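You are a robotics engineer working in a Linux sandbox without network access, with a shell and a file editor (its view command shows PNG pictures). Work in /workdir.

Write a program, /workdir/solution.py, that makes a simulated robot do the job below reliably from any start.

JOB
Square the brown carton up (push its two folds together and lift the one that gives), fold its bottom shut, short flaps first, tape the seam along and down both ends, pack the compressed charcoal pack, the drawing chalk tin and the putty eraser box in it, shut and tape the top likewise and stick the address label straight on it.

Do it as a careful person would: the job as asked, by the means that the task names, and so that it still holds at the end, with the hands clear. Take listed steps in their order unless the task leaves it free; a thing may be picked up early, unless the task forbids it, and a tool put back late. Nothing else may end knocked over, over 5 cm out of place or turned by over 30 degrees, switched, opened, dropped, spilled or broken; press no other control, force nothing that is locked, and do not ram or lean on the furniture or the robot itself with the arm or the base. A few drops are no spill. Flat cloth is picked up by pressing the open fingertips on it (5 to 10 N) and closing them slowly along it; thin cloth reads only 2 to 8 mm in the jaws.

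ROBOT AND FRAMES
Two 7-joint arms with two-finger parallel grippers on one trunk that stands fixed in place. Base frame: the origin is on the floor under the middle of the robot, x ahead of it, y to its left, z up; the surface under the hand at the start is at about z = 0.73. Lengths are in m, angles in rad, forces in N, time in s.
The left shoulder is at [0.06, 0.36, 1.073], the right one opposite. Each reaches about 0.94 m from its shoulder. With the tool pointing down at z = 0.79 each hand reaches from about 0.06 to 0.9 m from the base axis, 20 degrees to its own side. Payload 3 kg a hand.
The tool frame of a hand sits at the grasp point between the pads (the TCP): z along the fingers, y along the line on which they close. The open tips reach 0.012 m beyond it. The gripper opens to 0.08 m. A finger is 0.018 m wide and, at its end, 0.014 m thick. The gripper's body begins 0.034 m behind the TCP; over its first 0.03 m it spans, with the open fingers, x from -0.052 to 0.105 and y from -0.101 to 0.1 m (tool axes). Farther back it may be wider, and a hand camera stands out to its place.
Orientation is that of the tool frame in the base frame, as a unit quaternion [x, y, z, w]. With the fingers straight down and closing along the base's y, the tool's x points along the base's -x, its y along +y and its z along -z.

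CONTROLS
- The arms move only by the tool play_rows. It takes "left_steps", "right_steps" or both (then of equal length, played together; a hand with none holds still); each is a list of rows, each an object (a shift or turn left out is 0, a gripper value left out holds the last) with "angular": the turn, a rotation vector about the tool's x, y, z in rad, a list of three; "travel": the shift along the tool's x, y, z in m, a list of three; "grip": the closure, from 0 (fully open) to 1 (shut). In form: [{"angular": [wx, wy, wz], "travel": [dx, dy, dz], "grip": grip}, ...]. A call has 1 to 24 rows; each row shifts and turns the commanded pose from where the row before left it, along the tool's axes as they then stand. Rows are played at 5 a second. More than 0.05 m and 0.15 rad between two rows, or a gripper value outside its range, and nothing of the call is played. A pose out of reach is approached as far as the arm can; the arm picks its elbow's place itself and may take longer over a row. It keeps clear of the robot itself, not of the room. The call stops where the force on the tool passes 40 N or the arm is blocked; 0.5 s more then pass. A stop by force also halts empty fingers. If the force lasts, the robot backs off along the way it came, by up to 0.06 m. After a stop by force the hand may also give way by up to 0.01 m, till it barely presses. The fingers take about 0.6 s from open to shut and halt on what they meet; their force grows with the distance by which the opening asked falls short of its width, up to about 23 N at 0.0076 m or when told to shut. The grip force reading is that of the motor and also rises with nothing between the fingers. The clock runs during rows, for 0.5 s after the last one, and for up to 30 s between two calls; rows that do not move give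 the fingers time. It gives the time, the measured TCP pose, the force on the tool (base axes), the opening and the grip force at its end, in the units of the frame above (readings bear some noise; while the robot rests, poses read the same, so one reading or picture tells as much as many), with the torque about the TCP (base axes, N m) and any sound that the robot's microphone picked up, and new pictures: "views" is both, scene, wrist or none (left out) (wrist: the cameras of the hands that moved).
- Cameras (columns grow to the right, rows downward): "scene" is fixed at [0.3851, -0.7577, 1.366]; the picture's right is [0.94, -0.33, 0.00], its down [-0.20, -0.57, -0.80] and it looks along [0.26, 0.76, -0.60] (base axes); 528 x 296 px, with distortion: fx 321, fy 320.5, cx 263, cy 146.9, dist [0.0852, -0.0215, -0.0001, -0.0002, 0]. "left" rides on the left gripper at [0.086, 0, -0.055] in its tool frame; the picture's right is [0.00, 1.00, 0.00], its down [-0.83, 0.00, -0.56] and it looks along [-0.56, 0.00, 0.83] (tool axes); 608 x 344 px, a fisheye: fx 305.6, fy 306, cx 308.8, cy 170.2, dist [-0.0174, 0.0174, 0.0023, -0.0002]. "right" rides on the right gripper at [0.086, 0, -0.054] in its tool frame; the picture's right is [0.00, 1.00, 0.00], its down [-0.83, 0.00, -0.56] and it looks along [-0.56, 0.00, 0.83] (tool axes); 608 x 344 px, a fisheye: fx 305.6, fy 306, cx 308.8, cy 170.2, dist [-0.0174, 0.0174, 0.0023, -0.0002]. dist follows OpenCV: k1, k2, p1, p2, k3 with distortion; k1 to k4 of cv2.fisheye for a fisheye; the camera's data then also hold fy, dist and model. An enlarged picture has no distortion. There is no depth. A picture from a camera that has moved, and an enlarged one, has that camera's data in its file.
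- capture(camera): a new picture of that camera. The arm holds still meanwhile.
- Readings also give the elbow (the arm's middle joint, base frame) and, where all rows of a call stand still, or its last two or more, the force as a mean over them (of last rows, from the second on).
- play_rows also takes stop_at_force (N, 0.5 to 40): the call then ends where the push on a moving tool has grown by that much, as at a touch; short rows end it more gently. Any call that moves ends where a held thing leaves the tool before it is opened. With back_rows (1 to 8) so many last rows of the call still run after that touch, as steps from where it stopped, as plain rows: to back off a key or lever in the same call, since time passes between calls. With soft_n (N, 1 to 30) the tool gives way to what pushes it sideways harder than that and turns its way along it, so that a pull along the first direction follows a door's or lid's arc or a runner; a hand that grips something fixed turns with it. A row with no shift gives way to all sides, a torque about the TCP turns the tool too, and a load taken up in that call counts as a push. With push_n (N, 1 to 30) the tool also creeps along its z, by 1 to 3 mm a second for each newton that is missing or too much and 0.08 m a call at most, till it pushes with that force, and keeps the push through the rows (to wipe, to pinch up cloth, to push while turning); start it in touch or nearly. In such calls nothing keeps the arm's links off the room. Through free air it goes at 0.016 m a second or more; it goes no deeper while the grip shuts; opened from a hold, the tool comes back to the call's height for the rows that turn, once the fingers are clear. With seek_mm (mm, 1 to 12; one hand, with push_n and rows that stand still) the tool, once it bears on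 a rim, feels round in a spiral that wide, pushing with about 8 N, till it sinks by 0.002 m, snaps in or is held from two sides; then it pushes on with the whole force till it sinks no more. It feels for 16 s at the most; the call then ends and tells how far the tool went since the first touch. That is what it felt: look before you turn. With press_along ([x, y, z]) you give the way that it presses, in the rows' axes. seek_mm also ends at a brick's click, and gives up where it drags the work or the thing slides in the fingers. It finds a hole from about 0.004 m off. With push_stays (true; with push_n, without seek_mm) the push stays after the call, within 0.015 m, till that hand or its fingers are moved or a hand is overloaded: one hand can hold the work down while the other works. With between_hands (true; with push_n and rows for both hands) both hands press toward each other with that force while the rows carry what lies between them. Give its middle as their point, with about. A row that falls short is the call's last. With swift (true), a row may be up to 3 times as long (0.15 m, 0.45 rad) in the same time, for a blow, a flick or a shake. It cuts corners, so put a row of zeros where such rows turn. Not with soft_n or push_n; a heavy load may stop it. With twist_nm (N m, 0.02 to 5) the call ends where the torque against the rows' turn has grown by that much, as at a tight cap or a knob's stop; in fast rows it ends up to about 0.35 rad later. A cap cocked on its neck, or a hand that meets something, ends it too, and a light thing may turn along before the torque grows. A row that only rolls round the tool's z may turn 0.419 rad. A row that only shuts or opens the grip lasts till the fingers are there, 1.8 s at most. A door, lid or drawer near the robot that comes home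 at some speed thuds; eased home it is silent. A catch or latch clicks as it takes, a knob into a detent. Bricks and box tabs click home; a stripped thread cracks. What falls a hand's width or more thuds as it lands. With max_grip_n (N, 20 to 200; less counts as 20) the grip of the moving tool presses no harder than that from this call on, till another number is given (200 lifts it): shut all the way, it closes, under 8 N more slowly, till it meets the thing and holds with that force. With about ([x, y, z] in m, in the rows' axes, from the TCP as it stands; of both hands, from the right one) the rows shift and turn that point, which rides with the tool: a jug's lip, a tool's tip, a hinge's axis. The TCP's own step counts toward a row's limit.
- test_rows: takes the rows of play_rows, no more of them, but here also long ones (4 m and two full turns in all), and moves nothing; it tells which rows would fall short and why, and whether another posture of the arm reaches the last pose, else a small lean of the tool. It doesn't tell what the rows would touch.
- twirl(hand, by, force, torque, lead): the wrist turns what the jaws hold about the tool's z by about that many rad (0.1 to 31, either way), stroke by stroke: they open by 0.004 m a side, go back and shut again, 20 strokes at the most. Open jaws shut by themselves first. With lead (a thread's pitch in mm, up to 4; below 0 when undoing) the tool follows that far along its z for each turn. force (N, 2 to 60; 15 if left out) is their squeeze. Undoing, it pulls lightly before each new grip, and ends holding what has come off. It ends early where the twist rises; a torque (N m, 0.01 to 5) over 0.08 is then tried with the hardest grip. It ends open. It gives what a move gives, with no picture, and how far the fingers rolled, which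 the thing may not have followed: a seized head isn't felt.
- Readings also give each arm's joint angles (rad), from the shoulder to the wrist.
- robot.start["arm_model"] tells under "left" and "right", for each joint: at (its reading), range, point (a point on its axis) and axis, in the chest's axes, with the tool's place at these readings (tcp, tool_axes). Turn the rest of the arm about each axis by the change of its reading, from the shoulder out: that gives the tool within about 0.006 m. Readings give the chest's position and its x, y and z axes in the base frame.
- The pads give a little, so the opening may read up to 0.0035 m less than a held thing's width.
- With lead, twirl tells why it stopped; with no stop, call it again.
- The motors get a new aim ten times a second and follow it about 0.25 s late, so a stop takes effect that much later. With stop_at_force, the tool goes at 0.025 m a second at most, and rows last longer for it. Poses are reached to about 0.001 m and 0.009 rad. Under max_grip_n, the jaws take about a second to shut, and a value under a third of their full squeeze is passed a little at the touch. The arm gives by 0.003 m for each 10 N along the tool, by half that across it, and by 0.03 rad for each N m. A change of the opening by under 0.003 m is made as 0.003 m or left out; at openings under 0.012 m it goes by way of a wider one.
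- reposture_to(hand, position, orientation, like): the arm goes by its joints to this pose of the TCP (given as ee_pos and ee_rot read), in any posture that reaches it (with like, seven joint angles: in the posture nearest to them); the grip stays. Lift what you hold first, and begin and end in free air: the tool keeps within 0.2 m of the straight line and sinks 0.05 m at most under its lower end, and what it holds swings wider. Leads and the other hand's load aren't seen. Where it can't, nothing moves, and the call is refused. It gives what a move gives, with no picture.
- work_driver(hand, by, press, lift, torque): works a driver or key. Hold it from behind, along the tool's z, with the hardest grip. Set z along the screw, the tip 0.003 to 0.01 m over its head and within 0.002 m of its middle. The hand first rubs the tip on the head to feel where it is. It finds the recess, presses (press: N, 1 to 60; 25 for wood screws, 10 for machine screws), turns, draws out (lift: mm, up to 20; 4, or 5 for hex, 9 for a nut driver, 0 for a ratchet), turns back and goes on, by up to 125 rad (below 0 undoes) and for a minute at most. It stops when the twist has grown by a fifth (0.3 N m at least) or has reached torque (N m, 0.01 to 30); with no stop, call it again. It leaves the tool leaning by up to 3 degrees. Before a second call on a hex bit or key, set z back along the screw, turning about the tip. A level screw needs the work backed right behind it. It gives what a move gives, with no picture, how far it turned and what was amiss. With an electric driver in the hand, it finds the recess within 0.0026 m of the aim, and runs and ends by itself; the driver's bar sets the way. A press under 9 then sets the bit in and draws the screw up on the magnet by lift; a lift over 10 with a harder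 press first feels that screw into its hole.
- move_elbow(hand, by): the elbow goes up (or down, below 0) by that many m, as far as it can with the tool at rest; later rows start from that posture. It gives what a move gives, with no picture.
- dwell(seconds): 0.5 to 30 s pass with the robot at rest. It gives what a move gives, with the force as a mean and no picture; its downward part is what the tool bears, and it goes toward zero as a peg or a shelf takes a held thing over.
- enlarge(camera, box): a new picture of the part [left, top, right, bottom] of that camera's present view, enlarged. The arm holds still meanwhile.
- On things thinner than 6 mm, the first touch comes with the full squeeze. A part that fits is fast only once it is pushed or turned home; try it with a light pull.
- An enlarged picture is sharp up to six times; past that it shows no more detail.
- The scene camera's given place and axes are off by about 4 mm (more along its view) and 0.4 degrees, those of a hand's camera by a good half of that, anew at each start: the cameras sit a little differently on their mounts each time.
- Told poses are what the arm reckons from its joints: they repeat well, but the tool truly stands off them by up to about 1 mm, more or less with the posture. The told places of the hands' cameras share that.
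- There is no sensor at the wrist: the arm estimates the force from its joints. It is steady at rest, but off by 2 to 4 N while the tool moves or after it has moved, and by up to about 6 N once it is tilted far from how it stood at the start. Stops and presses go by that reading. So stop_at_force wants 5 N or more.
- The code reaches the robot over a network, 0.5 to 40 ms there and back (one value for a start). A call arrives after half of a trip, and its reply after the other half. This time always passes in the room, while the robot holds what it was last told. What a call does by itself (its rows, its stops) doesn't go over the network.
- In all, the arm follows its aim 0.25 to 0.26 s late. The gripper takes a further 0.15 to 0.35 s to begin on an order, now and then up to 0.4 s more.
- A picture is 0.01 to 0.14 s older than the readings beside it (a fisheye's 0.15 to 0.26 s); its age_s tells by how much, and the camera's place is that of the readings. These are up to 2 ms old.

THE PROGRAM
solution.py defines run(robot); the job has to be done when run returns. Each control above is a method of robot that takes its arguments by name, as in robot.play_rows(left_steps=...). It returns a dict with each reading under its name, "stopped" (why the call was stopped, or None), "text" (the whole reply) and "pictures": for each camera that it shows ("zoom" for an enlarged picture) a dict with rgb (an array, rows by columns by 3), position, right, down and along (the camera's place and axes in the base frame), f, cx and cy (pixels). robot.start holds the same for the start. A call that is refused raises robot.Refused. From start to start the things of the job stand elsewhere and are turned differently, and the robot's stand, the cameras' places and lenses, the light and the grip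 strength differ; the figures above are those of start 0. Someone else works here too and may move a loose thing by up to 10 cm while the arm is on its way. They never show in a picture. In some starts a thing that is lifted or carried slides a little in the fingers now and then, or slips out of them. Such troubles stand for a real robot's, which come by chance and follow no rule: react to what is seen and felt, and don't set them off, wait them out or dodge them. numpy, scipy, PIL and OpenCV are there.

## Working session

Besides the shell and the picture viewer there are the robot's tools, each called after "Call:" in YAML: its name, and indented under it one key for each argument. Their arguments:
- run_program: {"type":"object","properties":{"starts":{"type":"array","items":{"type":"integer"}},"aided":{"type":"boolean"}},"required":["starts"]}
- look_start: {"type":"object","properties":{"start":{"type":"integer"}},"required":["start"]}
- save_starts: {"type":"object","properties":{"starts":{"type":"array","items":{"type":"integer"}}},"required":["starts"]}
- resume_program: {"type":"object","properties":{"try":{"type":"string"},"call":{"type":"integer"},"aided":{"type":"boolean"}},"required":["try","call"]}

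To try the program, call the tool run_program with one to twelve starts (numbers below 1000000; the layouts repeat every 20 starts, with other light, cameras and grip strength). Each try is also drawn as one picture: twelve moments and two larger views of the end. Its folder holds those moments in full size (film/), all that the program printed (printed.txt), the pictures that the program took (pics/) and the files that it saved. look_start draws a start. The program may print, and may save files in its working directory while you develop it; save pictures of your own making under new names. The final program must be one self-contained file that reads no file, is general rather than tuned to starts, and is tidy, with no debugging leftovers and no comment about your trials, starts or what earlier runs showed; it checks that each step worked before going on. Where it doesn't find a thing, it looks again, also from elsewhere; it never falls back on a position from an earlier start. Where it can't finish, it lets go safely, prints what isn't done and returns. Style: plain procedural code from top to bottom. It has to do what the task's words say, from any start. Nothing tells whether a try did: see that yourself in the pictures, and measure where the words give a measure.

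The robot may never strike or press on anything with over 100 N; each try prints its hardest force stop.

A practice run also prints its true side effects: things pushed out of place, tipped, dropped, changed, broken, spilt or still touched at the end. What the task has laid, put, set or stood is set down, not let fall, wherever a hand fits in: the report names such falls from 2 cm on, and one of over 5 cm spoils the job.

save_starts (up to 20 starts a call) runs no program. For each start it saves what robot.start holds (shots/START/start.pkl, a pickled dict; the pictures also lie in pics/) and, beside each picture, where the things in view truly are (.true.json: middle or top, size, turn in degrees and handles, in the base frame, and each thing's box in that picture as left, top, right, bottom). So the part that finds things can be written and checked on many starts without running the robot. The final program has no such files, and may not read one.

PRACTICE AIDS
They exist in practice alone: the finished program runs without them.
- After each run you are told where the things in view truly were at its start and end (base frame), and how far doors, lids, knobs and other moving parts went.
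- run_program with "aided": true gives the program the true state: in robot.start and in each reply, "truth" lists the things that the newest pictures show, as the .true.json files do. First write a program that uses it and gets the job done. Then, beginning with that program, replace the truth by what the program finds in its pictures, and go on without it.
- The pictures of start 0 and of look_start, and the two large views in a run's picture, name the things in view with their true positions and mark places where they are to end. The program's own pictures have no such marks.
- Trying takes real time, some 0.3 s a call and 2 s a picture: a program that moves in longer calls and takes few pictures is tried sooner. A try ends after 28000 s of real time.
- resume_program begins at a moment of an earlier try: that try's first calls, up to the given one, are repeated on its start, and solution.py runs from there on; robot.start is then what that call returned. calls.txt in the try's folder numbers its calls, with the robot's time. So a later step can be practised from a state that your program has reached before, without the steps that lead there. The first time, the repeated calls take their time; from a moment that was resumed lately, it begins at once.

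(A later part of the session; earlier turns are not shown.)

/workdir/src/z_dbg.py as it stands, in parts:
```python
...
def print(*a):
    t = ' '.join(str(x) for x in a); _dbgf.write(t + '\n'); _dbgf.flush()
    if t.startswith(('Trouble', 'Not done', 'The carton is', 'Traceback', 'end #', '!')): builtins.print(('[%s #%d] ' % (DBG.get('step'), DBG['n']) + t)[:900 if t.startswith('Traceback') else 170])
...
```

Call:
run_program:
  starts: [112,113,114,115,116,117,118,119,120,121,122,123]
  aided: true

```text
start 112: the program ran to its end; ended at 808 s after 453 calls; force stops 0; side effects: none; picture: runs/111_start112/film.png
truly, at the start (base frame, m): brown carton middle [0.537, -0.163, 0.732], turned -90.0 degrees; compressed charcoal pack middle [0.551, 0.132, 0.76], turned -88.0 degrees; brown carton inside top [0.498, -0.163, 0.813], turned -90.0 degrees; drawing chalk tin middle [0.461, 0.143, 0.759], turned -88.0 degrees; putty eraser box middle [0.475, 0.029, 0.765], turned 2.0 degrees; address label middle [0.655, 0.07, 0.805], turned -87.0 degrees; order board middle [0.508, 0.1, 0.746], turned -88.0 degrees; brown carton back wall middle [0.538, -0.323, 0.741], turned to 178.0 degrees (shut 90.0, open 0.0); brown carton back top flap middle [0.624, -0.323, 0.741], turned to 0.0 degrees (shut 90.0, open 0.0); label feeder middle [0.681, 0.071, 0.767], turned -87.0 degrees; red tape gun middle [0.586, -0.538, 0.759], turned 1.0 degrees; brown carton back bottom flap middle [0.451, -0.323, 0.741], turned to 0.0 degrees (shut 90.0, open 0.0); brown carton front top flap middle [0.623, -0.163, 0.732], turned to 0.0 degrees (shut 90.0, open 0.0); brown carton left wall middle [0.537, -0.133, 0.738], turned to 2.0 degrees (shut 90.0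, open 0.0); brown carton left top flap middle [0.619, -0.133, 0.738], turned to 0.0 degrees (shut 90.0, open 0.0); brown carton front bottom flap middle [0.451, -0.163, 0.732], turned to 0.0 degrees (shut 90.0, open 0.0)
truly, at the end (base frame, m): brown carton middle [0.626, -0.307, 0.777], turned -179.0 degrees; address label middle [0.614, -0.185, 0.826], turned -89.0 degrees; order board middle [0.508, 0.1, 0.746], turned -88.0 degrees; red tape gun middle [0.588, -0.537, 0.759], turned 2.0 degrees; label feeder middle [0.681, 0.071, 0.767], turned -87.0 degrees; brown carton front top flap middle [0.626, -0.267, 0.823], turned to 90.2 degrees (shut 90.0, open 0.0)
truly, parts that move: brown carton back wall turns from 90 (shut) to 0 (open) degrees: 178 at the start, 45 to 178 on the way, 92.3 at the end; brown carton back top flap turns from 90 (shut) to 0 (open) degrees: 0 at the start, -84.4 to 90.3 on the way, 90.3 at the end; brown carton back bottom flap turns from 90 (shut) to 0 (open) degrees: 0 at the start, -2.5 to 90.3 on the way, 90 at the end; brown carton front top flap turns from 90 (shut) to 0 (open) degrees: 0 at the start, -86 to 90.3 on the way, 90.2 at the end; brown carton left wall turns from 90 (shut) to 0 (open) degrees: 2 at the start, 2 to 135 on the way, 87.7 at the end; brown carton left top flap turns from 90 (shut) to 0 (open) degrees: 0 at the start, 0 to 151.8 on the way, 91.2 at the end; brown carton front bottom flap turns from 90 (shut) to 0 (open) degrees: 0 at the start, -0.4 to 90.3 on the way, 90 at the end; brown carton left bottom flap turns from 90 (shut) to 0 (open) degrees: 0 at the start, 0 to 148.1 on the way, 89.7 at the end
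[20 #453] The carton is packed, taped and labelled.
[20 #453] end #453 t808 cpu 19

start 113: the program ran to its end; ended at 848 s after 464 calls; force stops 0; side effects: none; picture: runs/111_start113/film.png
truly, at the start (base frame, m): brown carton middle [0.54, -0.111, 0.732], turned -78.0 degrees; compressed charcoal pack middle [0.543, 0.183, 0.76], turned -83.0 degrees; brown carton inside top [0.502, -0.12, 0.813], turned -78.0 degrees; drawing chalk tin middle [0.452, 0.187, 0.759], turned -83.0 degrees; putty eraser box middle [0.476, 0.074, 0.765], turned 7.0 degrees; address label middle [0.684, 0.141, 0.805], turned -97.0 degrees; brown carton back wall middle [0.575, -0.267, 0.741], turned to 178.0 degrees (shut 90.0, open 0.0); brown carton front bottom flap middle [0.456, -0.13, 0.732], turned to 0.0 degrees (shut 90.0, open 0.0); brown carton back bottom flap middle [0.49, -0.286, 0.741], turned to 0.0 degrees (shut 90.0, open 0.0); brown carton left wall middle [0.534, -0.082, 0.738], turned to 2.0 degrees (shut 90.0, open 0.0); brown carton left bottom flap middle [0.453, -0.099, 0.738], turned to 0.0 degrees (shut 90.0, open 0.0); brown carton right wall middle [0.581, -0.297, 0.735], turned to 2.0 degrees (shut 90.0, open 0.0); brown carton right bottom flap middle [0.501, -0.314, 0.735], turned to -0.0 degrees (shut 90.0, open 0.0); brown carton front top flap middle [0.625, -0.092, 0.732], turned to 0.0 degrees (shut 90.0, open 0.0); brown carton back top flap middle [0.659, -0.249, 0.741], turned to 0.0 degrees (shut 90.0, open 0.0); brown carton left top flap middle [0.614, -0.064, 0.738], turned to 0.0 degrees (shut 90.0, open 0.0)
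truly, at the end (base frame, m): brown carton middle [0.626, -0.261, 0.777], turned 180.0 degrees; address label middle [0.616, -0.141, 0.825], turned -90.0 degrees; order board middle [0.502, 0.148, 0.746], turned -83.0 degrees; red tape gun middle [0.627, -0.52, 0.759], turned 28.0 degrees; label feeder middle [0.709, 0.138, 0.767], turned -97.0 degrees; brown carton back top flap middle [0.62, -0.138, 0.823], turned to 90.3 degrees (shut 90.0, open 0.0); brown carton back wall middle [0.621, -0.098, 0.777], turned to 92.3 degrees (shut 90.0, open 0.0); brown carton right top flap middle [0.552, -0.177, 0.819], turned to 90.0 degrees (shut 90.0, open 0.0)
truly, parts that move: brown carton back wall turns from 90 (shut) to 0 (open) degrees: 178 at the start, 45 to 178 on the way, 92.3 at the end; brown carton front bottom flap turns from 90 (shut) to 0 (open) degrees: 0 at the start, 0 to 90.4 on the way, 90 at the end; brown carton back bottom flap turns from 90 (shut) to 0 (open) degrees: 0 at the start, -2.3 to 90.3 on the way, 90 at the end; brown carton left wall turns from 90 (shut) to 0 (open) degrees: 2 at the start, 2 to 135 on the way, 87.7 at the end; brown carton left bottom flap turns from 90 (shut) to 0 (open) degrees: 0 at the start, 0 to 153.7 on the way, 89.7 at the end; brown carton right wall turns from 90 (shut) to 0 (open) degrees: 2 at the start, 2 to 135 on the way, 87.7 at the end; brown carton right bottom flap turns from 90 (shut) to 0 (open) degrees: -0 at the start, -0 to 151 on the way, 89.7 at the end; brown carton front top flap turns from 90 (shut) to 0 (open) degrees: 0 at the start, -85.2 to 90.3 on the way, 90.2 at the end
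[20 #464] The carton is packed, taped and labelled.
[20 #464] end #464 t848 cpu 19

start 114: the program ran to its end; ended at 825 s after 463 calls; force stops 0; side effects: none; picture: runs/111_start114/film.png
truly, at the start (base frame, m): brown carton middle [0.643, -0.105, 0.732], turned -90.0 degrees; compressed charcoal pack middle [0.626, 0.267, 0.76], turned -90.0 degrees; brown carton inside top [0.603, -0.105, 0.813], turned -90.0 degrees; drawing chalk tin middle [0.536, 0.282, 0.759], turned -90.0 degrees; putty eraser box middle [0.546, 0.167, 0.765], turned 0.0 degrees; address label middle [0.76, 0.14, 0.805], turned -90.0 degrees; order board middle [0.581, 0.237, 0.746], turned -90.0 degrees; brown carton back bottom flap middle [0.557, -0.265, 0.741], turned to 0.0 degrees (shut 90.0, open 0.0); brown carton front bottom flap middle [0.557, -0.105, 0.732], turned to 0.0 degrees (shut 90.0, open 0.0); brown carton left bottom flap middle [0.561, -0.075, 0.738], turned to 0.0 degrees (shut 90.0, open 0.0); brown carton back wall middle [0.643, -0.265, 0.741], turned to 178.0 degrees (shut 90.0, open 0.0); brown carton left wall middle [0.643, -0.075, 0.738], turned to 2.0 degrees (shut 90.0, open 0.0); brown carton back top flap middle [0.729, -0.265, 0.741], turned to 0.0 degrees (shut 90.0, open 0.0); brown carton front top flap middle [0.729, -0.105, 0.732], turned to 0.0 degrees (shut 90.0, open 0.0); brown carton left top flap middle [0.725, -0.075, 0.738], turned to 0.0 degrees (shut 90.0, open 0.0); label feeder middle [0.786, 0.14, 0.767], turned -90.0 degrees
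truly, at the end (base frame, m): brown carton middle [0.627, -0.253, 0.777], turned 180.0 degrees; address label middle [0.616, -0.131, 0.826], turned -90.0 degrees; order board middle [0.581, 0.237, 0.746], turned -90.0 degrees; red tape gun middle [0.674, -0.493, 0.759], turned 11.0 degrees; brown carton back top flap middle [0.621, -0.13, 0.823], turned to 90.3 degrees (shut 90.0, open 0.0); brown carton back wall middle [0.621, -0.089, 0.777], turned to 92.3 degrees (shut 90.0, open 0.0); brown carton right top flap middle [0.553, -0.169, 0.819], turned to 90.0 degrees (shut 90.0, open 0.0)
truly, parts that move: brown carton back bottom flap turns from 90 (shut) to 0 (open) degrees: 0 at the start, -2.3 to 90.3 on the way, 90 at the end; brown carton front bottom flap turns from 90 (shut) to 0 (open) degrees: 0 at the start, 0 to 90.3 on the way, 90 at the end; brown carton left bottom flap turns from 90 (shut) to 0 (open) degrees: 0 at the start, 0 to 147.3 on the way, 89.7 at the end; brown carton back wall turns from 90 (shut) to 0 (open) degrees: 178 at the start, 45 to 178 on the way, 92.3 at the end; brown carton left wall turns from 90 (shut) to 0 (open) degrees: 2 at the start, 2 to 135 on the way, 87.7 at the end; brown carton back top flap turns from 90 (shut) to 0 (open) degrees: 0 at the start, -85.1 to 90.3 on the way, 90.3 at the end; brown carton front top flap turns from 90 (shut) to 0 (open) degrees: 0 at the start, -84.8 to 90.3 on the way, 90.2 at the end; brown carton left top flap turns from 90 (shut) to 0 (open) degrees: 0 at the start, 0 to 148.7 on the way, 90 at the end
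[20 #463] The carton is packed, taped and labelled.
[20 #463] end #463 t825 cpu 20

start 115: the program ran to its end; ended at 1045 s after 557 calls; force stops 0; side effects: none; picture: runs/111_start115/film.png
truly, at the start (base frame, m): brown carton middle [0.638, -0.183, 0.732], turned -75.0 degrees; compressed charcoal pack middle [0.643, 0.15, 0.76], turned -79.0 degrees; brown carton inside top [0.6, -0.193, 0.813], turned -75.0 degrees; drawing chalk tin middle [0.552, 0.148, 0.759], turned -79.0 degrees; putty eraser box middle [0.584, 0.037, 0.765], turned 11.0 degrees; address label middle [0.772, 0.076, 0.805], turned -80.0 degrees; brown carton back bottom flap middle [0.595, -0.36, 0.741], turned to 0.0 degrees (shut 90.0, open 0.0); order board middle [0.605, 0.113, 0.746], turned -79.0 degrees; brown carton front bottom flap middle [0.554, -0.205, 0.732], turned to 0.0 degrees (shut 90.0, open 0.0); brown carton left bottom flap middle [0.55, -0.175, 0.738], turned to 0.0 degrees (shut 90.0, open 0.0); brown carton back wall middle [0.678, -0.338, 0.741], turned to 178.0 degrees (shut 90.0, open 0.0); brown carton left wall middle [0.63, -0.154, 0.738], turned to 2.0 degrees (shut 90.0, open 0.0); label feeder middle [0.798, 0.08, 0.767], turned -80.0 degrees; brown carton back top flap middle [0.762, -0.316, 0.741], turned to 0.0 degrees (shut 90.0, open 0.0); brown carton front top flap middle [0.721, -0.161, 0.732], turned to 0.0 degrees (shut 90.0, open 0.0); brown carton left top flap middle [0.71, -0.133, 0.738], turned to 0.0 degrees (shut 90.0, open 0.0)
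truly, at the end (base frame, m): brown carton middle [0.627, -0.303, 0.777], turned -180.0 degrees; address label middle [0.617, -0.18, 0.825], turned -90.0 degrees; order board middle [0.605, 0.113, 0.746], turned -79.0 degrees; red tape gun middle [0.683, -0.512, 0.759], turned 4.0 degrees; brown carton front top flap middle [0.627, -0.262, 0.823], turned to 90.2 degrees (shut 90.0, open 0.0)
truly, parts that move: brown carton back bottom flap turns from 90 (shut) to 0 (open) degrees: 0 at the start, -2.4 to 90.3 on the way, 90 at the end; brown carton front bottom flap turns from 90 (shut) to 0 (open) degrees: 0 at the start, 0 to 90.3 on the way, 90 at the end; brown carton left bottom flap turns from 90 (shut) to 0 (open) degrees: 0 at the start, 0 to 147.8 on the way, 89.7 at the end; brown carton back wall turns from 90 (shut) to 0 (open) degrees: 178 at the start, 45 to 178 on the way, 92.4 at the end; brown carton left wall turns from 90 (shut) to 0 (open) degrees: 2 at the start, 2 to 135 on the way, 87.6 at the end; brown carton back top flap turns from 90 (shut) to 0 (open) degrees: 0 at the start, -84.1 to 90.3 on the way, 90.3 at the end; brown carton front top flap turns from 90 (shut) to 0 (open) degrees: 0 at the start, -86.1 to 90.3 on the way, 90.2 at the end; brown carton left top flap turns from 90 (shut) to 0 (open) degrees: 0 at the start, 0 to 150.7 on the way, 90.1 at the end
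[7 #143] Trouble: the tape gun has slid in the jaws
[7 #173] Trouble: the tape gun slipped out of the jaws
[20 #557] The carton is packed, taped and labelled.
[20 #557] end #557 t1045 cpu 39

start 116: the program ran to its end; ended at 803 s after 450 calls; force stops 0; side effects: none; picture: runs/111_start116/film.png
truly, at the start (base frame, m): brown carton middle [0.644, -0.19, 0.732], turned -70.0 degrees; compressed charcoal pack middle [0.647, 0.13, 0.76], turned -87.0 degrees; brown carton inside top [0.606, -0.203, 0.813], turned -70.0 degrees; drawing chalk tin middle [0.556, 0.14, 0.759], turned -87.0 degrees; putty eraser box middle [0.573, 0.026, 0.765], turned 3.0 degrees; address label middle [0.771, 0.109, 0.805], turned -105.0 degrees; brown carton back bottom flap middle [0.616, -0.369, 0.741], turned to 0.0 degrees (shut 90.0, open 0.0); order board middle [0.604, 0.097, 0.746], turned -87.0 degrees; brown carton right bottom flap middle [0.629, -0.396, 0.735], turned to -0.0 degrees (shut 90.0, open 0.0); brown carton back wall middle [0.697, -0.34, 0.741], turned to 178.0 degrees (shut 90.0, open 0.0); brown carton front bottom flap middle [0.562, -0.219, 0.732], turned to 0.0 degrees (shut 90.0, open 0.0); brown carton left bottom flap middle [0.556, -0.189, 0.738], turned to 0.0 degrees (shut 90.0, open 0.0); label feeder middle [0.796, 0.102, 0.767], turned -105.0 degrees; brown carton left wall middle [0.634, -0.161, 0.738], turned to 2.0 degrees (shut 90.0, open 0.0); brown carton back top flap middle [0.778, -0.312, 0.741], turned to 0.0 degrees (shut 90.0, open 0.0); red tape gun middle [0.731, -0.518, 0.759], turned 17.0 degrees
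truly, at the end (base frame, m): brown carton middle [0.626, -0.313, 0.777], turned -180.0 degrees; address label middle [0.616, -0.191, 0.825], turned -90.0 degrees; order board middle [0.604, 0.097, 0.746], turned -87.0 degrees; brown carton front top flap middle [0.626, -0.272, 0.823], turned to 90.2 degrees (shut 90.0, open 0.0); red tape gun middle [0.73, -0.516, 0.759], turned 17.0 degrees
truly, parts that move: brown carton back bottom flap turns from 90 (shut) to 0 (open) degrees: 0 at the start, -2.5 to 90.3 on the way, 90 at the end; brown carton right bottom flap turns from 90 (shut) to 0 (open) degrees: -0 at the start, -0 to 149.1 on the way, 89.7 at the end; brown carton back wall turns from 90 (shut) to 0 (open) degrees: 178 at the start, 45 to 178 on the way, 92.4 at the end; brown carton front bottom flap turns from 90 (shut) to 0 (open) degrees: 0 at the start, 0 to 90.3 on the way, 90 at the end; brown carton left bottom flap turns from 90 (shut) to 0 (open) degrees: 0 at the start, 0 to 148.8 on the way, 89.7 at the end; brown carton left wall turns from 90 (shut) to 0 (open) degrees: 2 at the start, 2 to 135 on the way, 87.6 at the end; brown carton back top flap turns from 90 (shut) to 0 (open) degrees: 0 at the start, -84.6 to 90.3 on the way, 90.3 at the end; brown carton left top flap turns from 90 (shut) to 0 (open) degrees: 0 at the start, 0 to 149.9 on the way, 90.1 at the end
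[20 #450] The carton is packed, taped and labelled.
[20 #450] end #450 t803 cpu 19

start 117: the program ran to its end; ended at 846 s after 476 calls; force stops 0; side effects: none; picture: runs/111_start117/film.png
truly, at the start (base frame, m): brown carton middle [0.543, -0.105, 0.732], turned -90.0 degrees; compressed charcoal pack middle [0.552, 0.18, 0.76], turned -90.0 degrees; brown carton inside top [0.503, -0.105, 0.813], turned -90.0 degrees; drawing chalk tin middle [0.462, 0.195, 0.759], turned -90.0 degrees; putty eraser box middle [0.472, 0.08, 0.765], turned 0.0 degrees; address label middle [0.66, 0.14, 0.805], turned -90.0 degrees; label feeder middle [0.686, 0.14, 0.767], turned -90.0 degrees; order board middle [0.507, 0.15, 0.746], turned -90.0 degrees; brown carton back top flap middle [0.629, -0.265, 0.741], turned to 0.0 degrees (shut 90.0, open 0.0); brown carton back wall middle [0.543, -0.265, 0.741], turned to 178.0 degrees (shut 90.0, open 0.0); brown carton right top flap middle [0.626, -0.295, 0.735], turned to -0.0 degrees (shut 90.0, open 0.0); brown carton right wall middle [0.543, -0.295, 0.735], turned to 2.0 degrees (shut 90.0, open 0.0); brown carton front top flap middle [0.629, -0.105, 0.732], turned to 0.0 degrees (shut 90.0, open 0.0); brown carton back bottom flap middle [0.457, -0.265, 0.741], turned to 0.0 degrees (shut 90.0, open 0.0); brown carton left top flap middle [0.625, -0.075, 0.738], turned to 0.0 degrees (shut 90.0, open 0.0); brown carton right bottom flap middle [0.461, -0.295, 0.735], turned to -0.0 degrees (shut 90.0, open 0.0)
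truly, at the end (base frame, m): brown carton middle [0.623, -0.239, 0.777], turned 180.0 degrees; address label middle [0.614, -0.116, 0.825], turned -90.0 degrees; order board middle [0.507, 0.15, 0.746], turned -90.0 degrees; red tape gun middle [0.575, -0.495, 0.759], turned 10.0 degrees; label feeder middle [0.686, 0.14, 0.767], turned -90.0 degrees; brown carton back top flap middle [0.62, -0.116, 0.823], turned to 90.3 degrees (shut 90.0, open 0.0); brown carton back wall middle [0.62, -0.075, 0.777], turned to 91.2 degrees (shut 90.0, open 0.0); brown carton right top flap middle [0.55, -0.156, 0.818], turned to 91.1 degrees (shut 90.0, open 0.0)
truly, parts that move: brown carton back top flap turns from 90 (shut) to 0 (open) degrees: 0 at the start, -85.1 to 90.3 on the way, 90.3 at the end; brown carton back wall turns from 90 (shut) to 0 (open) degrees: 178 at the start, 45 to 178 on the way, 91.2 at the end; brown carton right top flap turns from 90 (shut) to 0 (open) degrees: -0 at the start, -0 to 151.5 on the way, 91.1 at the end; brown carton right wall turns from 90 (shut) to 0 (open) degrees: 2 at the start, 2 to 135 on the way, 88.8 at the end; brown carton front top flap turns from 90 (shut) to 0 (open) degrees: 0 at the start, -85.6 to 90.3 on the way, 90.2 at the end; brown carton back bottom flap turns from 90 (shut) to 0 (open) degrees: 0 at the start, -2.4 to 90.3 on the way, 90 at the end; brown carton left top flap turns from 90 (shut) to 0 (open) degrees: 0 at the start, 0 to 165.5 on the way, 90 at the end; brown carton right bottom flap turns from 90 (shut) to 0 (open) degrees: -0 at the start, -0 to 149.3 on the way, 89.7 at the end
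[20 #476] The carton is packed, taped and labelled.
[20 #476] end #476 t846 cpu 20

start 118: the program ran to its end; ended at 822 s after 461 calls; force stops 0; side effects: none; picture: runs/111_start118/film.png
truly, at the start (base frame, m): brown carton middle [0.63, -0.112, 0.732], turned -91.0 degrees; compressed charcoal pack middle [0.583, 0.238, 0.76], turned -92.0 degrees; brown carton inside top [0.591, -0.112, 0.813], turned -91.0 degrees; drawing chalk tin middle [0.493, 0.256, 0.759], turned -92.0 degrees; putty eraser box middle [0.499, 0.141, 0.765], turned -2.0 degrees; address label middle [0.729, 0.135, 0.805], turned -98.0 degrees; brown carton back bottom flap middle [0.542, -0.271, 0.741], turned to 0.0 degrees (shut 90.0, open 0.0); brown carton back wall middle [0.629, -0.272, 0.741], turned to 178.0 degrees (shut 90.0, open 0.0); brown carton right bottom flap middle [0.546, -0.302, 0.735], turned to -0.0 degrees (shut 90.0, open 0.0); brown carton front bottom flap middle [0.544, -0.112, 0.732], turned to 0.0 degrees (shut 90.0, open 0.0); brown carton left bottom flap middle [0.548, -0.081, 0.738], turned to 0.0 degrees (shut 90.0, open 0.0); brown carton right wall middle [0.628, -0.303, 0.735], turned to 2.0 degrees (shut 90.0, open 0.0); order board middle [0.537, 0.209, 0.746], turned -92.0 degrees; brown carton left wall middle [0.631, -0.082, 0.738], turned to 2.0 degrees (shut 90.0, open 0.0); brown carton back top flap middle [0.715, -0.273, 0.741], turned to 0.0 degrees (shut 90.0, open 0.0); label feeder middle [0.755, 0.132, 0.767], turned -98.0 degrees
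truly, at the end (base frame, m): brown carton middle [0.626, -0.253, 0.777], turned -179.0 degrees; address label middle [0.615, -0.131, 0.826], turned -89.0 degrees; order board middle [0.537, 0.209, 0.746], turned -92.0 degrees; red tape gun middle [0.675, -0.504, 0.759], turned 33.0 degrees; brown carton back top flap middle [0.618, -0.13, 0.823], turned to 90.3 degrees (shut 90.0, open 0.0); brown carton back wall middle [0.618, -0.09, 0.777], turned to 92.4 degrees (shut 90.0, open 0.0); label feeder middle [0.755, 0.132, 0.767], turned -98.0 degrees; brown carton right top flap middle [0.551, -0.17, 0.818], turned to 91.8 degrees (shut 90.0, open 0.0)
truly, parts that move: brown carton back bottom flap turns from 90 (shut) to 0 (open) degrees: 0 at the start, -2.4 to 90.3 on the way, 90 at the end; brown carton back wall turns from 90 (shut) to 0 (open) degrees: 178 at the start, 45 to 178 on the way, 92.4 at the end; brown carton right bottom flap turns from 90 (shut) to 0 (open) degrees: -0 at the start, -0 to 149 on the way, 89.7 at the end; brown carton front bottom flap turns from 90 (shut) to 0 (open) degrees: 0 at the start, 0 to 90.2 on the way, 90 at the end; brown carton left bottom flap turns from 90 (shut) to 0 (open) degrees: 0 at the start, 0 to 150.1 on the way, 89.7 at the end; brown carton right wall turns from 90 (shut) to 0 (open) degrees: 2 at the start, 2 to 135 on the way, 87.6 at the end; brown carton left wall turns from 90 (shut) to 0 (open) degrees: 2 at the start, 2 to 135 on the way, 87.6 at the end; brown carton back top flap turns from 90 (shut) to 0 (open) degrees: 0 at the start, -84.6 to 90.3 on the way, 90.3 at the end
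[20 #461] The carton is packed, taped and labelled.
[20 #461] end #461 t822 cpu 20

start 119: the program ran to its end; ended at 863 s after 497 calls; force stops 0; side effects: none; picture: runs/111_start119/film.png
truly, at the start (base frame, m): brown carton middle [0.646, -0.05, 0.732], turned -98.0 degrees; compressed charcoal pack middle [0.65, 0.236, 0.76], turned -93.0 degrees; brown carton inside top [0.607, -0.044, 0.813], turned -98.0 degrees; drawing chalk tin middle [0.561, 0.256, 0.759], turned -93.0 degrees; putty eraser box middle [0.564, 0.141, 0.765], turned -3.0 degrees; address label middle [0.762, 0.181, 0.805], turned -85.0 degrees; brown carton back wall middle [0.625, -0.208, 0.741], turned to 178.0 degrees (shut 90.0, open 0.0); brown carton back bottom flap middle [0.539, -0.197, 0.741], turned to 0.0 degrees (shut 90.0, open 0.0); brown carton back top flap middle [0.71, -0.219, 0.741], turned to 0.0 degrees (shut 90.0, open 0.0); order board middle [0.603, 0.209, 0.746], turned -93.0 degrees; brown carton front bottom flap middle [0.56, -0.038, 0.732], turned to 0.0 degrees (shut 90.0, open 0.0); brown carton front top flap middle [0.731, -0.061, 0.732], turned to 0.0 degrees (shut 90.0, open 0.0); brown carton left wall middle [0.65, -0.02, 0.738], turned to 2.0 degrees (shut 90.0, open 0.0); red tape gun middle [0.695, -0.435, 0.759], turned 6.0 degrees; brown carton left bottom flap middle [0.568, -0.009, 0.738], turned to 0.0 degrees (shut 90.0, open 0.0); brown carton left top flap middle [0.731, -0.031, 0.738], turned to 0.0 degrees (shut 90.0, open 0.0)
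truly, at the end (base frame, m): brown carton middle [0.627, -0.251, 0.777], turned -180.0 degrees; address label middle [0.617, -0.129, 0.825], turned -89.0 degrees; order board middle [0.603, 0.209, 0.746], turned -93.0 degrees; brown carton back top flap middle [0.62, -0.128, 0.823], turned to 90.3 degrees (shut 90.0, open 0.0); brown carton back wall middle [0.62, -0.087, 0.777], turned to 92.3 degrees (shut 90.0, open 0.0); brown carton right top flap middle [0.552, -0.168, 0.818], turned to 91.8 degrees (shut 90.0, open 0.0); red tape gun middle [0.695, -0.432, 0.759], turned 7.0 degrees
truly, parts that move: brown carton back wall turns from 90 (shut) to 0 (open) degrees: 178 at the start, 45 to 178 on the way, 92.3 at the end; brown carton back bottom flap turns from 90 (shut) to 0 (open) degrees: 0 at the start, -2.3 to 90.4 on the way, 90 at the end; brown carton back top flap turns from 90 (shut) to 0 (open) degrees: 0 at the start, -84.7 to 90.3 on the way, 90.3 at the end; brown carton front bottom flap turns from 90 (shut) to 0 (open) degrees: 0 at the start, -0.2 to 90.3 on the way, 90 at the end; brown carton front top flap turns from 90 (shut) to 0 (open) degrees: 0 at the start, -84.8 to 90.3 on the way, 90.2 at the end; brown carton left wall turns from 90 (shut) to 0 (open) degrees: 2 at the start, 2 to 135 on the way, 87.7 at the end; brown carton left bottom flap turns from 90 (shut) to 0 (open) degrees: 0 at the start, 0 to 150.1 on the way, 89.7 at the end; brown carton left top flap turns from 90 (shut) to 0 (open) degrees: 0 at the start, 0 to 155.7 on the way, 90.3 at the end
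[12 #296] Trouble: the eraser box slipped out of the jaws
[20 #497] The carton is packed, taped and labelled.
[20 #497] end #497 t863 cpu 21

start 120: the program ran to its end; ended at 823 s after 460 calls; force stops 0; side effects: none; picture: runs/111_start120/film.png
truly, at the start (base frame, m): brown carton middle [0.591, -0.132, 0.732], turned -59.0 degrees; compressed charcoal pack middle [0.611, 0.18, 0.76], turned -89.0 degrees; brown carton inside top [0.557, -0.152, 0.813], turned -59.0 degrees; drawing chalk tin middle [0.521, 0.193, 0.759], turned -89.0 degrees; putty eraser box middle [0.533, 0.079, 0.765], turned 1.0 degrees; address label middle [0.722, 0.11, 0.805], turned -103.0 degrees; order board middle [0.567, 0.149, 0.746], turned -89.0 degrees; brown carton back bottom flap middle [0.6, -0.313, 0.741], turned to 0.0 degrees (shut 90.0, open 0.0); brown carton right bottom flap middle [0.619, -0.337, 0.735], turned to -0.0 degrees (shut 90.0, open 0.0); brown carton front bottom flap middle [0.517, -0.176, 0.732], turned to 0.0 degrees (shut 90.0, open 0.0); brown carton left bottom flap middle [0.505, -0.149, 0.738], turned to 0.0 degrees (shut 90.0, open 0.0); brown carton back wall middle [0.674, -0.268, 0.741], turned to 178.0 degrees (shut 90.0, open 0.0); label feeder middle [0.747, 0.104, 0.767], turned -103.0 degrees; brown carton left wall middle [0.576, -0.106, 0.738], turned to 2.0 degrees (shut 90.0, open 0.0); brown carton back top flap middle [0.748, -0.223, 0.741], turned to 0.0 degrees (shut 90.0, open 0.0); brown carton front top flap middle [0.665, -0.087, 0.732], turned to 0.0 degrees (shut 90.0, open 0.0)
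truly, at the end (base frame, m): brown carton middle [0.625, -0.256, 0.777], turned 180.0 degrees; address label middle [0.612, -0.134, 0.825], turned -91.0 degrees; order board middle [0.567, 0.149, 0.746], turned -89.0 degrees; red tape gun middle [0.663, -0.51, 0.759], turned 4.0 degrees; brown carton back top flap middle [0.62, -0.133, 0.823], turned to 90.3 degrees (shut 90.0, open 0.0); label feeder middle [0.747, 0.104, 0.767], turned -103.0 degrees; brown carton back wall middle [0.62, -0.093, 0.777], turned to 92.2 degrees (shut 90.0, open 0.0); brown carton right top flap middle [0.551, -0.173, 0.819], turned to 90.0 degrees (shut 90.0, open 0.0)
truly, parts that move: brown carton back bottom flap turns from 90 (shut) to 0 (open) degrees: 0 at the start, -2.4 to 90.3 on the way, 90 at the end; brown carton right bottom flap turns from 90 (shut) to 0 (open) degrees: -0 at the start, -0 to 150 on the way, 89.7 at the end; brown carton front bottom flap turns from 90 (shut) to 0 (open) degrees: 0 at the start, 0 to 90.3 on the way, 90 at the end; brown carton left bottom flap turns from 90 (shut) to 0 (open) degrees: 0 at the start, 0 to 147.9 on the way, 89.7 at the end; brown carton back wall turns from 90 (shut) to 0 (open) degrees: 178 at the start, 45 to 178 on the way, 92.2 at the end; brown carton left wall turns from 90 (shut) to 0 (open) degrees: 2 at the start, 2 to 135 on the way, 87.8 at the end; brown carton back top flap turns from 90 (shut) to 0 (open) degrees: 0 at the start, -84.7 to 90.3 on the way, 90.3 at the end; brown carton front top flap turns from 90 (shut) to 0 (open) degrees: 0 at the start, -86.1 to 90.3 on the way, 90.2 at the end
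[20 #460] The carton is packed, taped and labelled.
[20 #460] end #460 t823 cpu 20

start 121: the program ran to its end; ended at 827 s after 470 calls; force stops 0; side effects: none; picture: runs/111_start121/film.png
truly, at the start (base frame, m): brown carton middle [0.594, -0.054, 0.732], turned -89.0 degrees; compressed charcoal pack middle [0.602, 0.25, 0.76], turned -99.0 degrees; brown carton inside top [0.554, -0.054, 0.813], turned -89.0 degrees; drawing chalk tin middle [0.515, 0.278, 0.759], turned -99.0 degrees; putty eraser box middle [0.508, 0.163, 0.765], turned -9.0 degrees; address label middle [0.739, 0.126, 0.805], turned -60.0 degrees; brown carton back top flap middle [0.682, -0.212, 0.741], turned to 0.0 degrees (shut 90.0, open 0.0); brown carton back wall middle [0.596, -0.214, 0.741], turned to 178.0 degrees (shut 90.0, open 0.0); brown carton right top flap middle [0.679, -0.243, 0.735], turned to -0.0 degrees (shut 90.0, open 0.0); brown carton right wall middle [0.596, -0.244, 0.735], turned to 2.0 degrees (shut 90.0, open 0.0); brown carton back bottom flap middle [0.509, -0.215, 0.741], turned to 0.0 degrees (shut 90.0, open 0.0); brown carton right bottom flap middle [0.514, -0.245, 0.735], turned to -0.0 degrees (shut 90.0, open 0.0); brown carton front top flap middle [0.68, -0.053, 0.732], turned to 0.0 degrees (shut 90.0, open 0.0); red tape gun middle [0.611, -0.414, 0.759], turned 8.0 degrees; brown carton left top flap middle [0.676, -0.022, 0.738], turned to 0.0 degrees (shut 90.0, open 0.0); brown carton left wall middle [0.593, -0.024, 0.738], turned to 2.0 degrees (shut 90.0, open 0.0)
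truly, at the end (base frame, m): brown carton middle [0.626, -0.252, 0.777], turned -180.0 degrees; address label middle [0.617, -0.13, 0.825], turned -89.0 degrees; order board middle [0.553, 0.227, 0.746], turned -99.0 degrees; red tape gun middle [0.611, -0.412, 0.759], turned 8.0 degrees; brown carton back top flap middle [0.62, -0.129, 0.823], turned to 90.3 degrees (shut 90.0, open 0.0); brown carton back wall middle [0.62, -0.088, 0.777], turned to 92.4 degrees (shut 90.0, open 0.0); brown carton right top flap middle [0.552, -0.168, 0.819], turned to 90.0 degrees (shut 90.0, open 0.0); label feeder middle [0.762, 0.139, 0.767], turned -60.0 degrees
truly, parts that move: brown carton back top flap turns from 90 (shut) to 0 (open) degrees: 0 at the start, -84.7 to 90.3 on the way, 90.3 at the end; brown carton back wall turns from 90 (shut) to 0 (open) degrees: 178 at the start, 45 to 178 on the way, 92.4 at the end; brown carton right top flap turns from 90 (shut) to 0 (open) degrees: -0 at the start, -0 to 149.1 on the way, 90 at the end; brown carton right wall turns from 90 (shut) to 0 (open) degrees: 2 at the start, 2 to 135 on the way, 87.6 at the end; brown carton back bottom flap turns from 90 (shut) to 0 (open) degrees: 0 at the start, -2.4 to 90.3 on the way, 90 at the end; brown carton right bottom flap turns from 90 (shut) to 0 (open) degrees: -0 at the start, -0 to 149.3 on the way, 89.7 at the end; brown carton front top flap turns from 90 (shut) to 0 (open) degrees: 0 at the start, -85.4 to 90.3 on the way, 90.2 at the end; brown carton left top flap turns from 90 (shut) to 0 (open) degrees: 0 at the start, 0 to 152.6 on the way, 91.7 at the end
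[20 #470] The carton is packed, taped and labelled.
[20 #470] end #470 t827 cpu 20

start 122: the program ran to its end; ended at 807 s after 446 calls; force stops 0; side effects: none; picture: runs/111_start122/film.png
truly, at the start (base frame, m): brown carton middle [0.698, -0.082, 0.732], turned -92.0 degrees; compressed charcoal pack middle [0.607, 0.13, 0.76], turned 88.0 degrees; brown carton inside top [0.658, -0.081, 0.813], turned -92.0 degrees; drawing chalk tin middle [0.696, 0.112, 0.759], turned 88.0 degrees; putty eraser box middle [0.69, 0.227, 0.765], turned 178.0 degrees; address label middle [0.818, 0.123, 0.805], turned -85.0 degrees; brown carton back bottom flap middle [0.607, -0.24, 0.741], turned to 0.0 degrees (shut 90.0, open 0.0); order board middle [0.653, 0.158, 0.746], turned 88.0 degrees; brown carton front bottom flap middle [0.611, -0.08, 0.732], turned to 0.0 degrees (shut 90.0, open 0.0); brown carton left bottom flap middle [0.616, -0.05, 0.738], turned to 0.0 degrees (shut 90.0, open 0.0); brown carton back wall middle [0.693, -0.242, 0.741], turned to 178.0 degrees (shut 90.0, open 0.0); brown carton left wall middle [0.699, -0.052, 0.738], turned to 2.0 degrees (shut 90.0, open 0.0); label feeder middle [0.844, 0.125, 0.767], turned -85.0 degrees; brown carton back top flap middle [0.78, -0.244, 0.741], turned to 0.0 degrees (shut 90.0, open 0.0); brown carton front top flap middle [0.784, -0.084, 0.732], turned to 0.0 degrees (shut 90.0, open 0.0); brown carton left top flap middle [0.781, -0.054, 0.738], turned to 0.0 degrees (shut 90.0, open 0.0)
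truly, at the end (base frame, m): brown carton middle [0.658, -0.251, 0.777], turned -180.0 degrees; address label middle [0.647, -0.131, 0.825], turned -90.0 degrees; order board middle [0.659, 0.159, 0.746], turned 89.0 degrees; brown carton back top flap middle [0.652, -0.128, 0.823], turned to 90.3 degrees (shut 90.0, open 0.0); brown carton back wall middle [0.652, -0.088, 0.777], turned to 92.1 degrees (shut 90.0, open 0.0); brown carton right top flap middle [0.584, -0.168, 0.819], turned to 90.0 degrees (shut 90.0, open 0.0)
truly, parts that move: brown carton back bottom flap turns from 90 (shut) to 0 (open) degrees: 0 at the start, -2.4 to 90.3 on the way, 90 at the end; brown carton front bottom flap turns from 90 (shut) to 0 (open) degrees: 0 at the start, 0 to 90.3 on the way, 90 at the end; brown carton left bottom flap turns from 90 (shut) to 0 (open) degrees: 0 at the start, 0 to 149.9 on the way, 89.7 at the end; brown carton back wall turns from 90 (shut) to 0 (open) degrees: 178 at the start, 45 to 178 on the way, 92.1 at the end; brown carton left wall turns from 90 (shut) to 0 (open) degrees: 2 at the start, 2 to 135 on the way, 87.9 at the end; brown carton back top flap turns from 90 (shut) to 0 (open) degrees: 0 at the start, -84.5 to 90.3 on the way, 90.3 at the end; brown carton front top flap turns from 90 (shut) to 0 (open) degrees: 0 at the start, -84.3 to 90.3 on the way, 90.2 at the end; brown carton left top flap turns from 90 (shut) to 0 (open) degrees: 0 at the start, 0 to 149.1 on the way, 90 at the end
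[20 #446] The carton is packed, taped and labelled.
[20 #446] end #446 t808 cpu 20

start 123: the program ran to its end; ended at 841 s after 470 calls; force stops 0; side effects: none; picture: runs/111_start123/film.png
truly, at the start (base frame, m): brown carton middle [0.541, -0.174, 0.732], turned -82.0 degrees; compressed charcoal pack middle [0.55, 0.145, 0.76], turned -88.0 degrees; brown carton inside top [0.502, -0.179, 0.813], turned -82.0 degrees; drawing chalk tin middle [0.459, 0.157, 0.759], turned -88.0 degrees; putty eraser box middle [0.473, 0.043, 0.765], turned 2.0 degrees; address label middle [0.663, 0.122, 0.805], turned -104.0 degrees; brown carton back bottom flap middle [0.478, -0.344, 0.741], turned to 0.0 degrees (shut 90.0, open 0.0); brown carton front bottom flap middle [0.456, -0.186, 0.732], turned to 0.0 degrees (shut 90.0, open 0.0); brown carton left bottom flap middle [0.455, -0.156, 0.738], turned to 0.0 degrees (shut 90.0, open 0.0); brown carton back wall middle [0.564, -0.332, 0.741], turned to 178.0 degrees (shut 90.0, open 0.0); brown carton left wall middle [0.537, -0.144, 0.738], turned to 2.0 degrees (shut 90.0, open 0.0); order board middle [0.506, 0.114, 0.746], turned -88.0 degrees; brown carton back top flap middle [0.649, -0.32, 0.741], turned to 0.0 degrees (shut 90.0, open 0.0); brown carton front top flap middle [0.627, -0.162, 0.732], turned to 0.0 degrees (shut 90.0, open 0.0); brown carton left top flap middle [0.618, -0.132, 0.738], turned to 0.0 degrees (shut 90.0, open 0.0); label feeder middle [0.688, 0.115, 0.767], turned -104.0 degrees
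truly, at the end (base frame, m): brown carton middle [0.624, -0.278, 0.777], turned -180.0 degrees; address label middle [0.616, -0.156, 0.825], turned -89.0 degrees; order board middle [0.506, 0.114, 0.746], turned -88.0 degrees; red tape gun middle [0.599, -0.52, 0.759], turned 13.0 degrees; label feeder middle [0.688, 0.115, 0.767], turned -104.0 degrees; brown carton back top flap middle [0.62, -0.155, 0.823], turned to 90.3 degrees (shut 90.0, open 0.0); brown carton back wall middle [0.619, -0.114, 0.777], turned to 91.3 degrees (shut 90.0, open 0.0)
truly, parts that move: brown carton back bottom flap turns from 90 (shut) to 0 (open) degrees: 0 at the start, -2.4 to 90.3 on the way, 90 at the end; brown carton front bottom flap turns from 90 (shut) to 0 (open) degrees: 0 at the start, 0 to 90.3 on the way, 90 at the end; brown carton left bottom flap turns from 90 (shut) to 0 (open) degrees: 0 at the start, 0 to 150.5 on the way, 89.7 at the end; brown carton back wall turns from 90 (shut) to 0 (open) degrees: 178 at the start, 45 to 178 on the way, 91.3 at the end; brown carton left wall turns from 90 (shut) to 0 (open) degrees: 2 at the start, 2 to 135 on the way, 88.7 at the end; brown carton back top flap turns from 90 (shut) to 0 (open) degrees: 0 at the start, -84 to 90.3 on the way, 90.3 at the end; brown carton front top flap turns from 90 (shut) to 0 (open) degrees: 0 at the start, -84.5 to 90.3 on the way, 90.2 at the end; brown carton left top flap turns from 90 (shut) to 0 (open) degrees: 0 at the start, 0 to 150.2 on the way, 90 at the end
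[20 #470] The carton is packed, taped and labelled.
[20 #470] end #470 t841 cpu 19
```

```bash
cd /workdir; for d in runs/111_*; do echo "$(basename $d) $(grep LIKE $d/dbg.txt | awk '{printf "%s:%s(%s) ", substr($2,1,3),$4,$5}') | $(grep PRESS $d/dbg.txt | awk '{printf "%s/%s ", $2,$3}') g$(grep PRESS $d/dbg.txt | tail -1 | awk '{print $5}')"; done; for d in runs/111_*; do echo "$(basename $d) $(grep GAINS $d/dbg.txt | python3 -c "
import sys,re
print([min(map(float,re.findall(r'-?\d+\.\d*|nan',l))) for l in sys.stdin])")"; done; grep -h "fit.* brown" runs/111_*/dbg.txt | grep -E "q0\.[0-7]" | cut -c1-140 | head; ./lg 111_start117 340 375 "fold_short"
```

```text
111_start112 cha:0.51(-1.0) cha:0.7(-1.5) cha:0.76(-0.5) cha:0.78(-0.5) era:0.65(-2.0) era:0.92(-3.5)  | 0.118/4.6 0.116/5.5 -0.118/7.0 0.118/6.0 -0.118/7.3  g37.5
111_start113 cha:0.61(-0.5) cha:0.81(-0.5) cha:0.7(-1.0) cha:0.77(-1.0) era:0.71(-2.0) era:1.0(1.0)  | 0.118/2.9 0.116/3.2 0.114/2.7 0.112/3.2 -0.118/5.2 0.118/3.3 0.116/3.8 0.114/4.0 0.112/4.4 -0.118/5.9  g23.1
111_start114 cha:0.54(-1.5) cha:0.7(-0.5) cha:0.77(-0.5) cha:0.84(-1.0) era:0.81(-2.0) era:0.92(0.5)  | 0.118/3.5 0.116/4.1 0.114/4.0 0.112/4.0 -0.118/5.9 0.118/4.0 0.116/3.9 0.114/4.7 0.112/4.2 -0.118/6.8  g23.0
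111_start115 cha:0.66(-0.5) cha:0.75(0.0) cha:0.73(-0.5) cha:0.79(-0.5) era:0.78(-2.0) era:0.93(-1.0)  | 0.118/4.3 0.116/5.2 -0.118/7.4 0.118/5.2 -0.118/9.3  g29.1
111_start116 cha:0.66(-1.0) cha:0.8(-0.5) cha:0.77(-0.5) cha:0.8(-0.5) era:0.66(-1.5) era:0.9(-5.5)  | 0.118/4.9 0.116/5.3 -0.118/9.0 0.118/5.0 0.116/6.2 -0.118/6.2  g41.2
111_start117 cha:0.7(0.0) cha:0.81(0.0) cha:0.72(-1.5) cha:0.74(-1.5) era:0.64(-2.0) era:0.96(0.0)  | 0.118/3.3 0.116/4.4 0.114/5.3 -0.118/6.6 0.118/4.5 0.116/5.4 -0.118/8.7  g41.3
111_start118 cha:0.64(-0.5) cha:0.78(0.0) cha:0.74(0.0) cha:0.79(-0.5) era:0.74(-1.5) era:0.95(0.0)  | 0.118/3.6 0.116/4.4 0.114/6.4 -0.118/7.1 0.118/3.7 0.116/4.9 0.114/4.7 0.112/5.7 -0.118/6.2  g40.4
111_start119 cha:0.55(-0.5) cha:0.76(-0.5) cha:0.76(-0.5) cha:0.88(0.0) era:0.66(-2.0) era:0.78(-3.0) era:0.9(0.5)  | 0.118/5.0 0.116/5.9 -0.118/8.5 0.118/4.6 0.116/6.4 -0.118/8.7  g44.0
111_start120 cha:0.6(-1.0) cha:0.8(-0.5) cha:0.69(-1.0) cha:0.81(-1.0) era:0.64(0.0) era:0.87(-3.0)  | 0.118/5.3 -0.118/6.0 0.118/5.0 0.116/5.4 -0.118/6.1  g30.1
111_start121 cha:0.59(-1.5) cha:0.88(-1.5) cha:0.71(-1.0) cha:0.88(-1.0) era:0.69(-1.5) era:0.87(0.5)  | 0.118/5.0 -0.118/5.9 0.118/4.8 0.116/5.4 -0.118/9.3  g32.1
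111_start122 cha:0.78(-0.5) cha:0.73(0.0) cha:0.74(-1.0) cha:0.85(-1.0) era:0.58(0.5) era:0.98(3.0)  | 0.118/5.5 -0.118/6.7 0.118/5.4 -0.118/9.0  g43.0
111_start123 cha:0.7(-0.5) cha:0.87(-1.0) cha:0.7(-1.0) cha:0.88(-1.0) era:0.78(-2.0) era:0.58(0.0)  | 0.118/4.0 0.116/5.0 0.114/5.9 -0.118/8.1 0.118/6.0 -0.118/8.3  g35.4
111_start112 [0.52, 0.42, 0.17, 0.53, 0.36, 0.18]
111_start113 [0.5, 0.34, 0.17, 0.49, 0.23, 0.19]
111_start114 [0.51, 0.32, 0.15, 0.5, 0.26, 0.16]
111_start115 [0.51, 0.41, 0.19, 0.51, 0.34, 0.2]
111_start116 [0.45, 0.4, 0.14, 0.48, 0.32, 0.19]
111_start117 [0.54, 0.36, 0.17, 0.53, 0.24, 0.2]
111_start118 [0.53, 0.37, 0.17, 0.5, 0.31, 0.17]
111_start119 [0.51, 0.36, 0.14, 0.52, 0.3, 0.17]
111_start120 [0.49, 0.31, 0.17, 0.51, 0.23, 0.19]
111_start121 [0.55, 0.37, 0.16, 0.54, 0.3, 0.21]
111_start122 [0.5, 0.35, 0.11, 0.51, 0.29, 0.18]
111_start123 [0.49, 0.42, 0.17, 0.51, 0.34, 0.18]
  fit 6 brown flat q0.74 (0.643 -0.186 -90.0) err 0.3 -1.2 0.0 
  fit 6 brown flat q0.74 (0.643 -0.186 -90.0) err 0.3 -1.2 0.0 
  fit 5 brown flat q0.67 (0.670 -0.269 -70.9) err -0.9 -3.4 -0.9 
  fit 5 brown flat q0.66 (0.670 -0.269 -70.9) err -0.9 -3.4 -0.9 
  fit 2 brown flat q0.50 (0.628 -0.192 -91.1) 
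  fit 6 brown flat q0.77 (0.629 -0.190 -90.8) err 0.4 2.3 0.2 
  fit 6 brown flat q0.77 (0.629 -0.190 -90.8) err 0.4 2.3 0.2 
  fit 2 brown flat q0.72 (0.635 -0.131 -97.6) 
```

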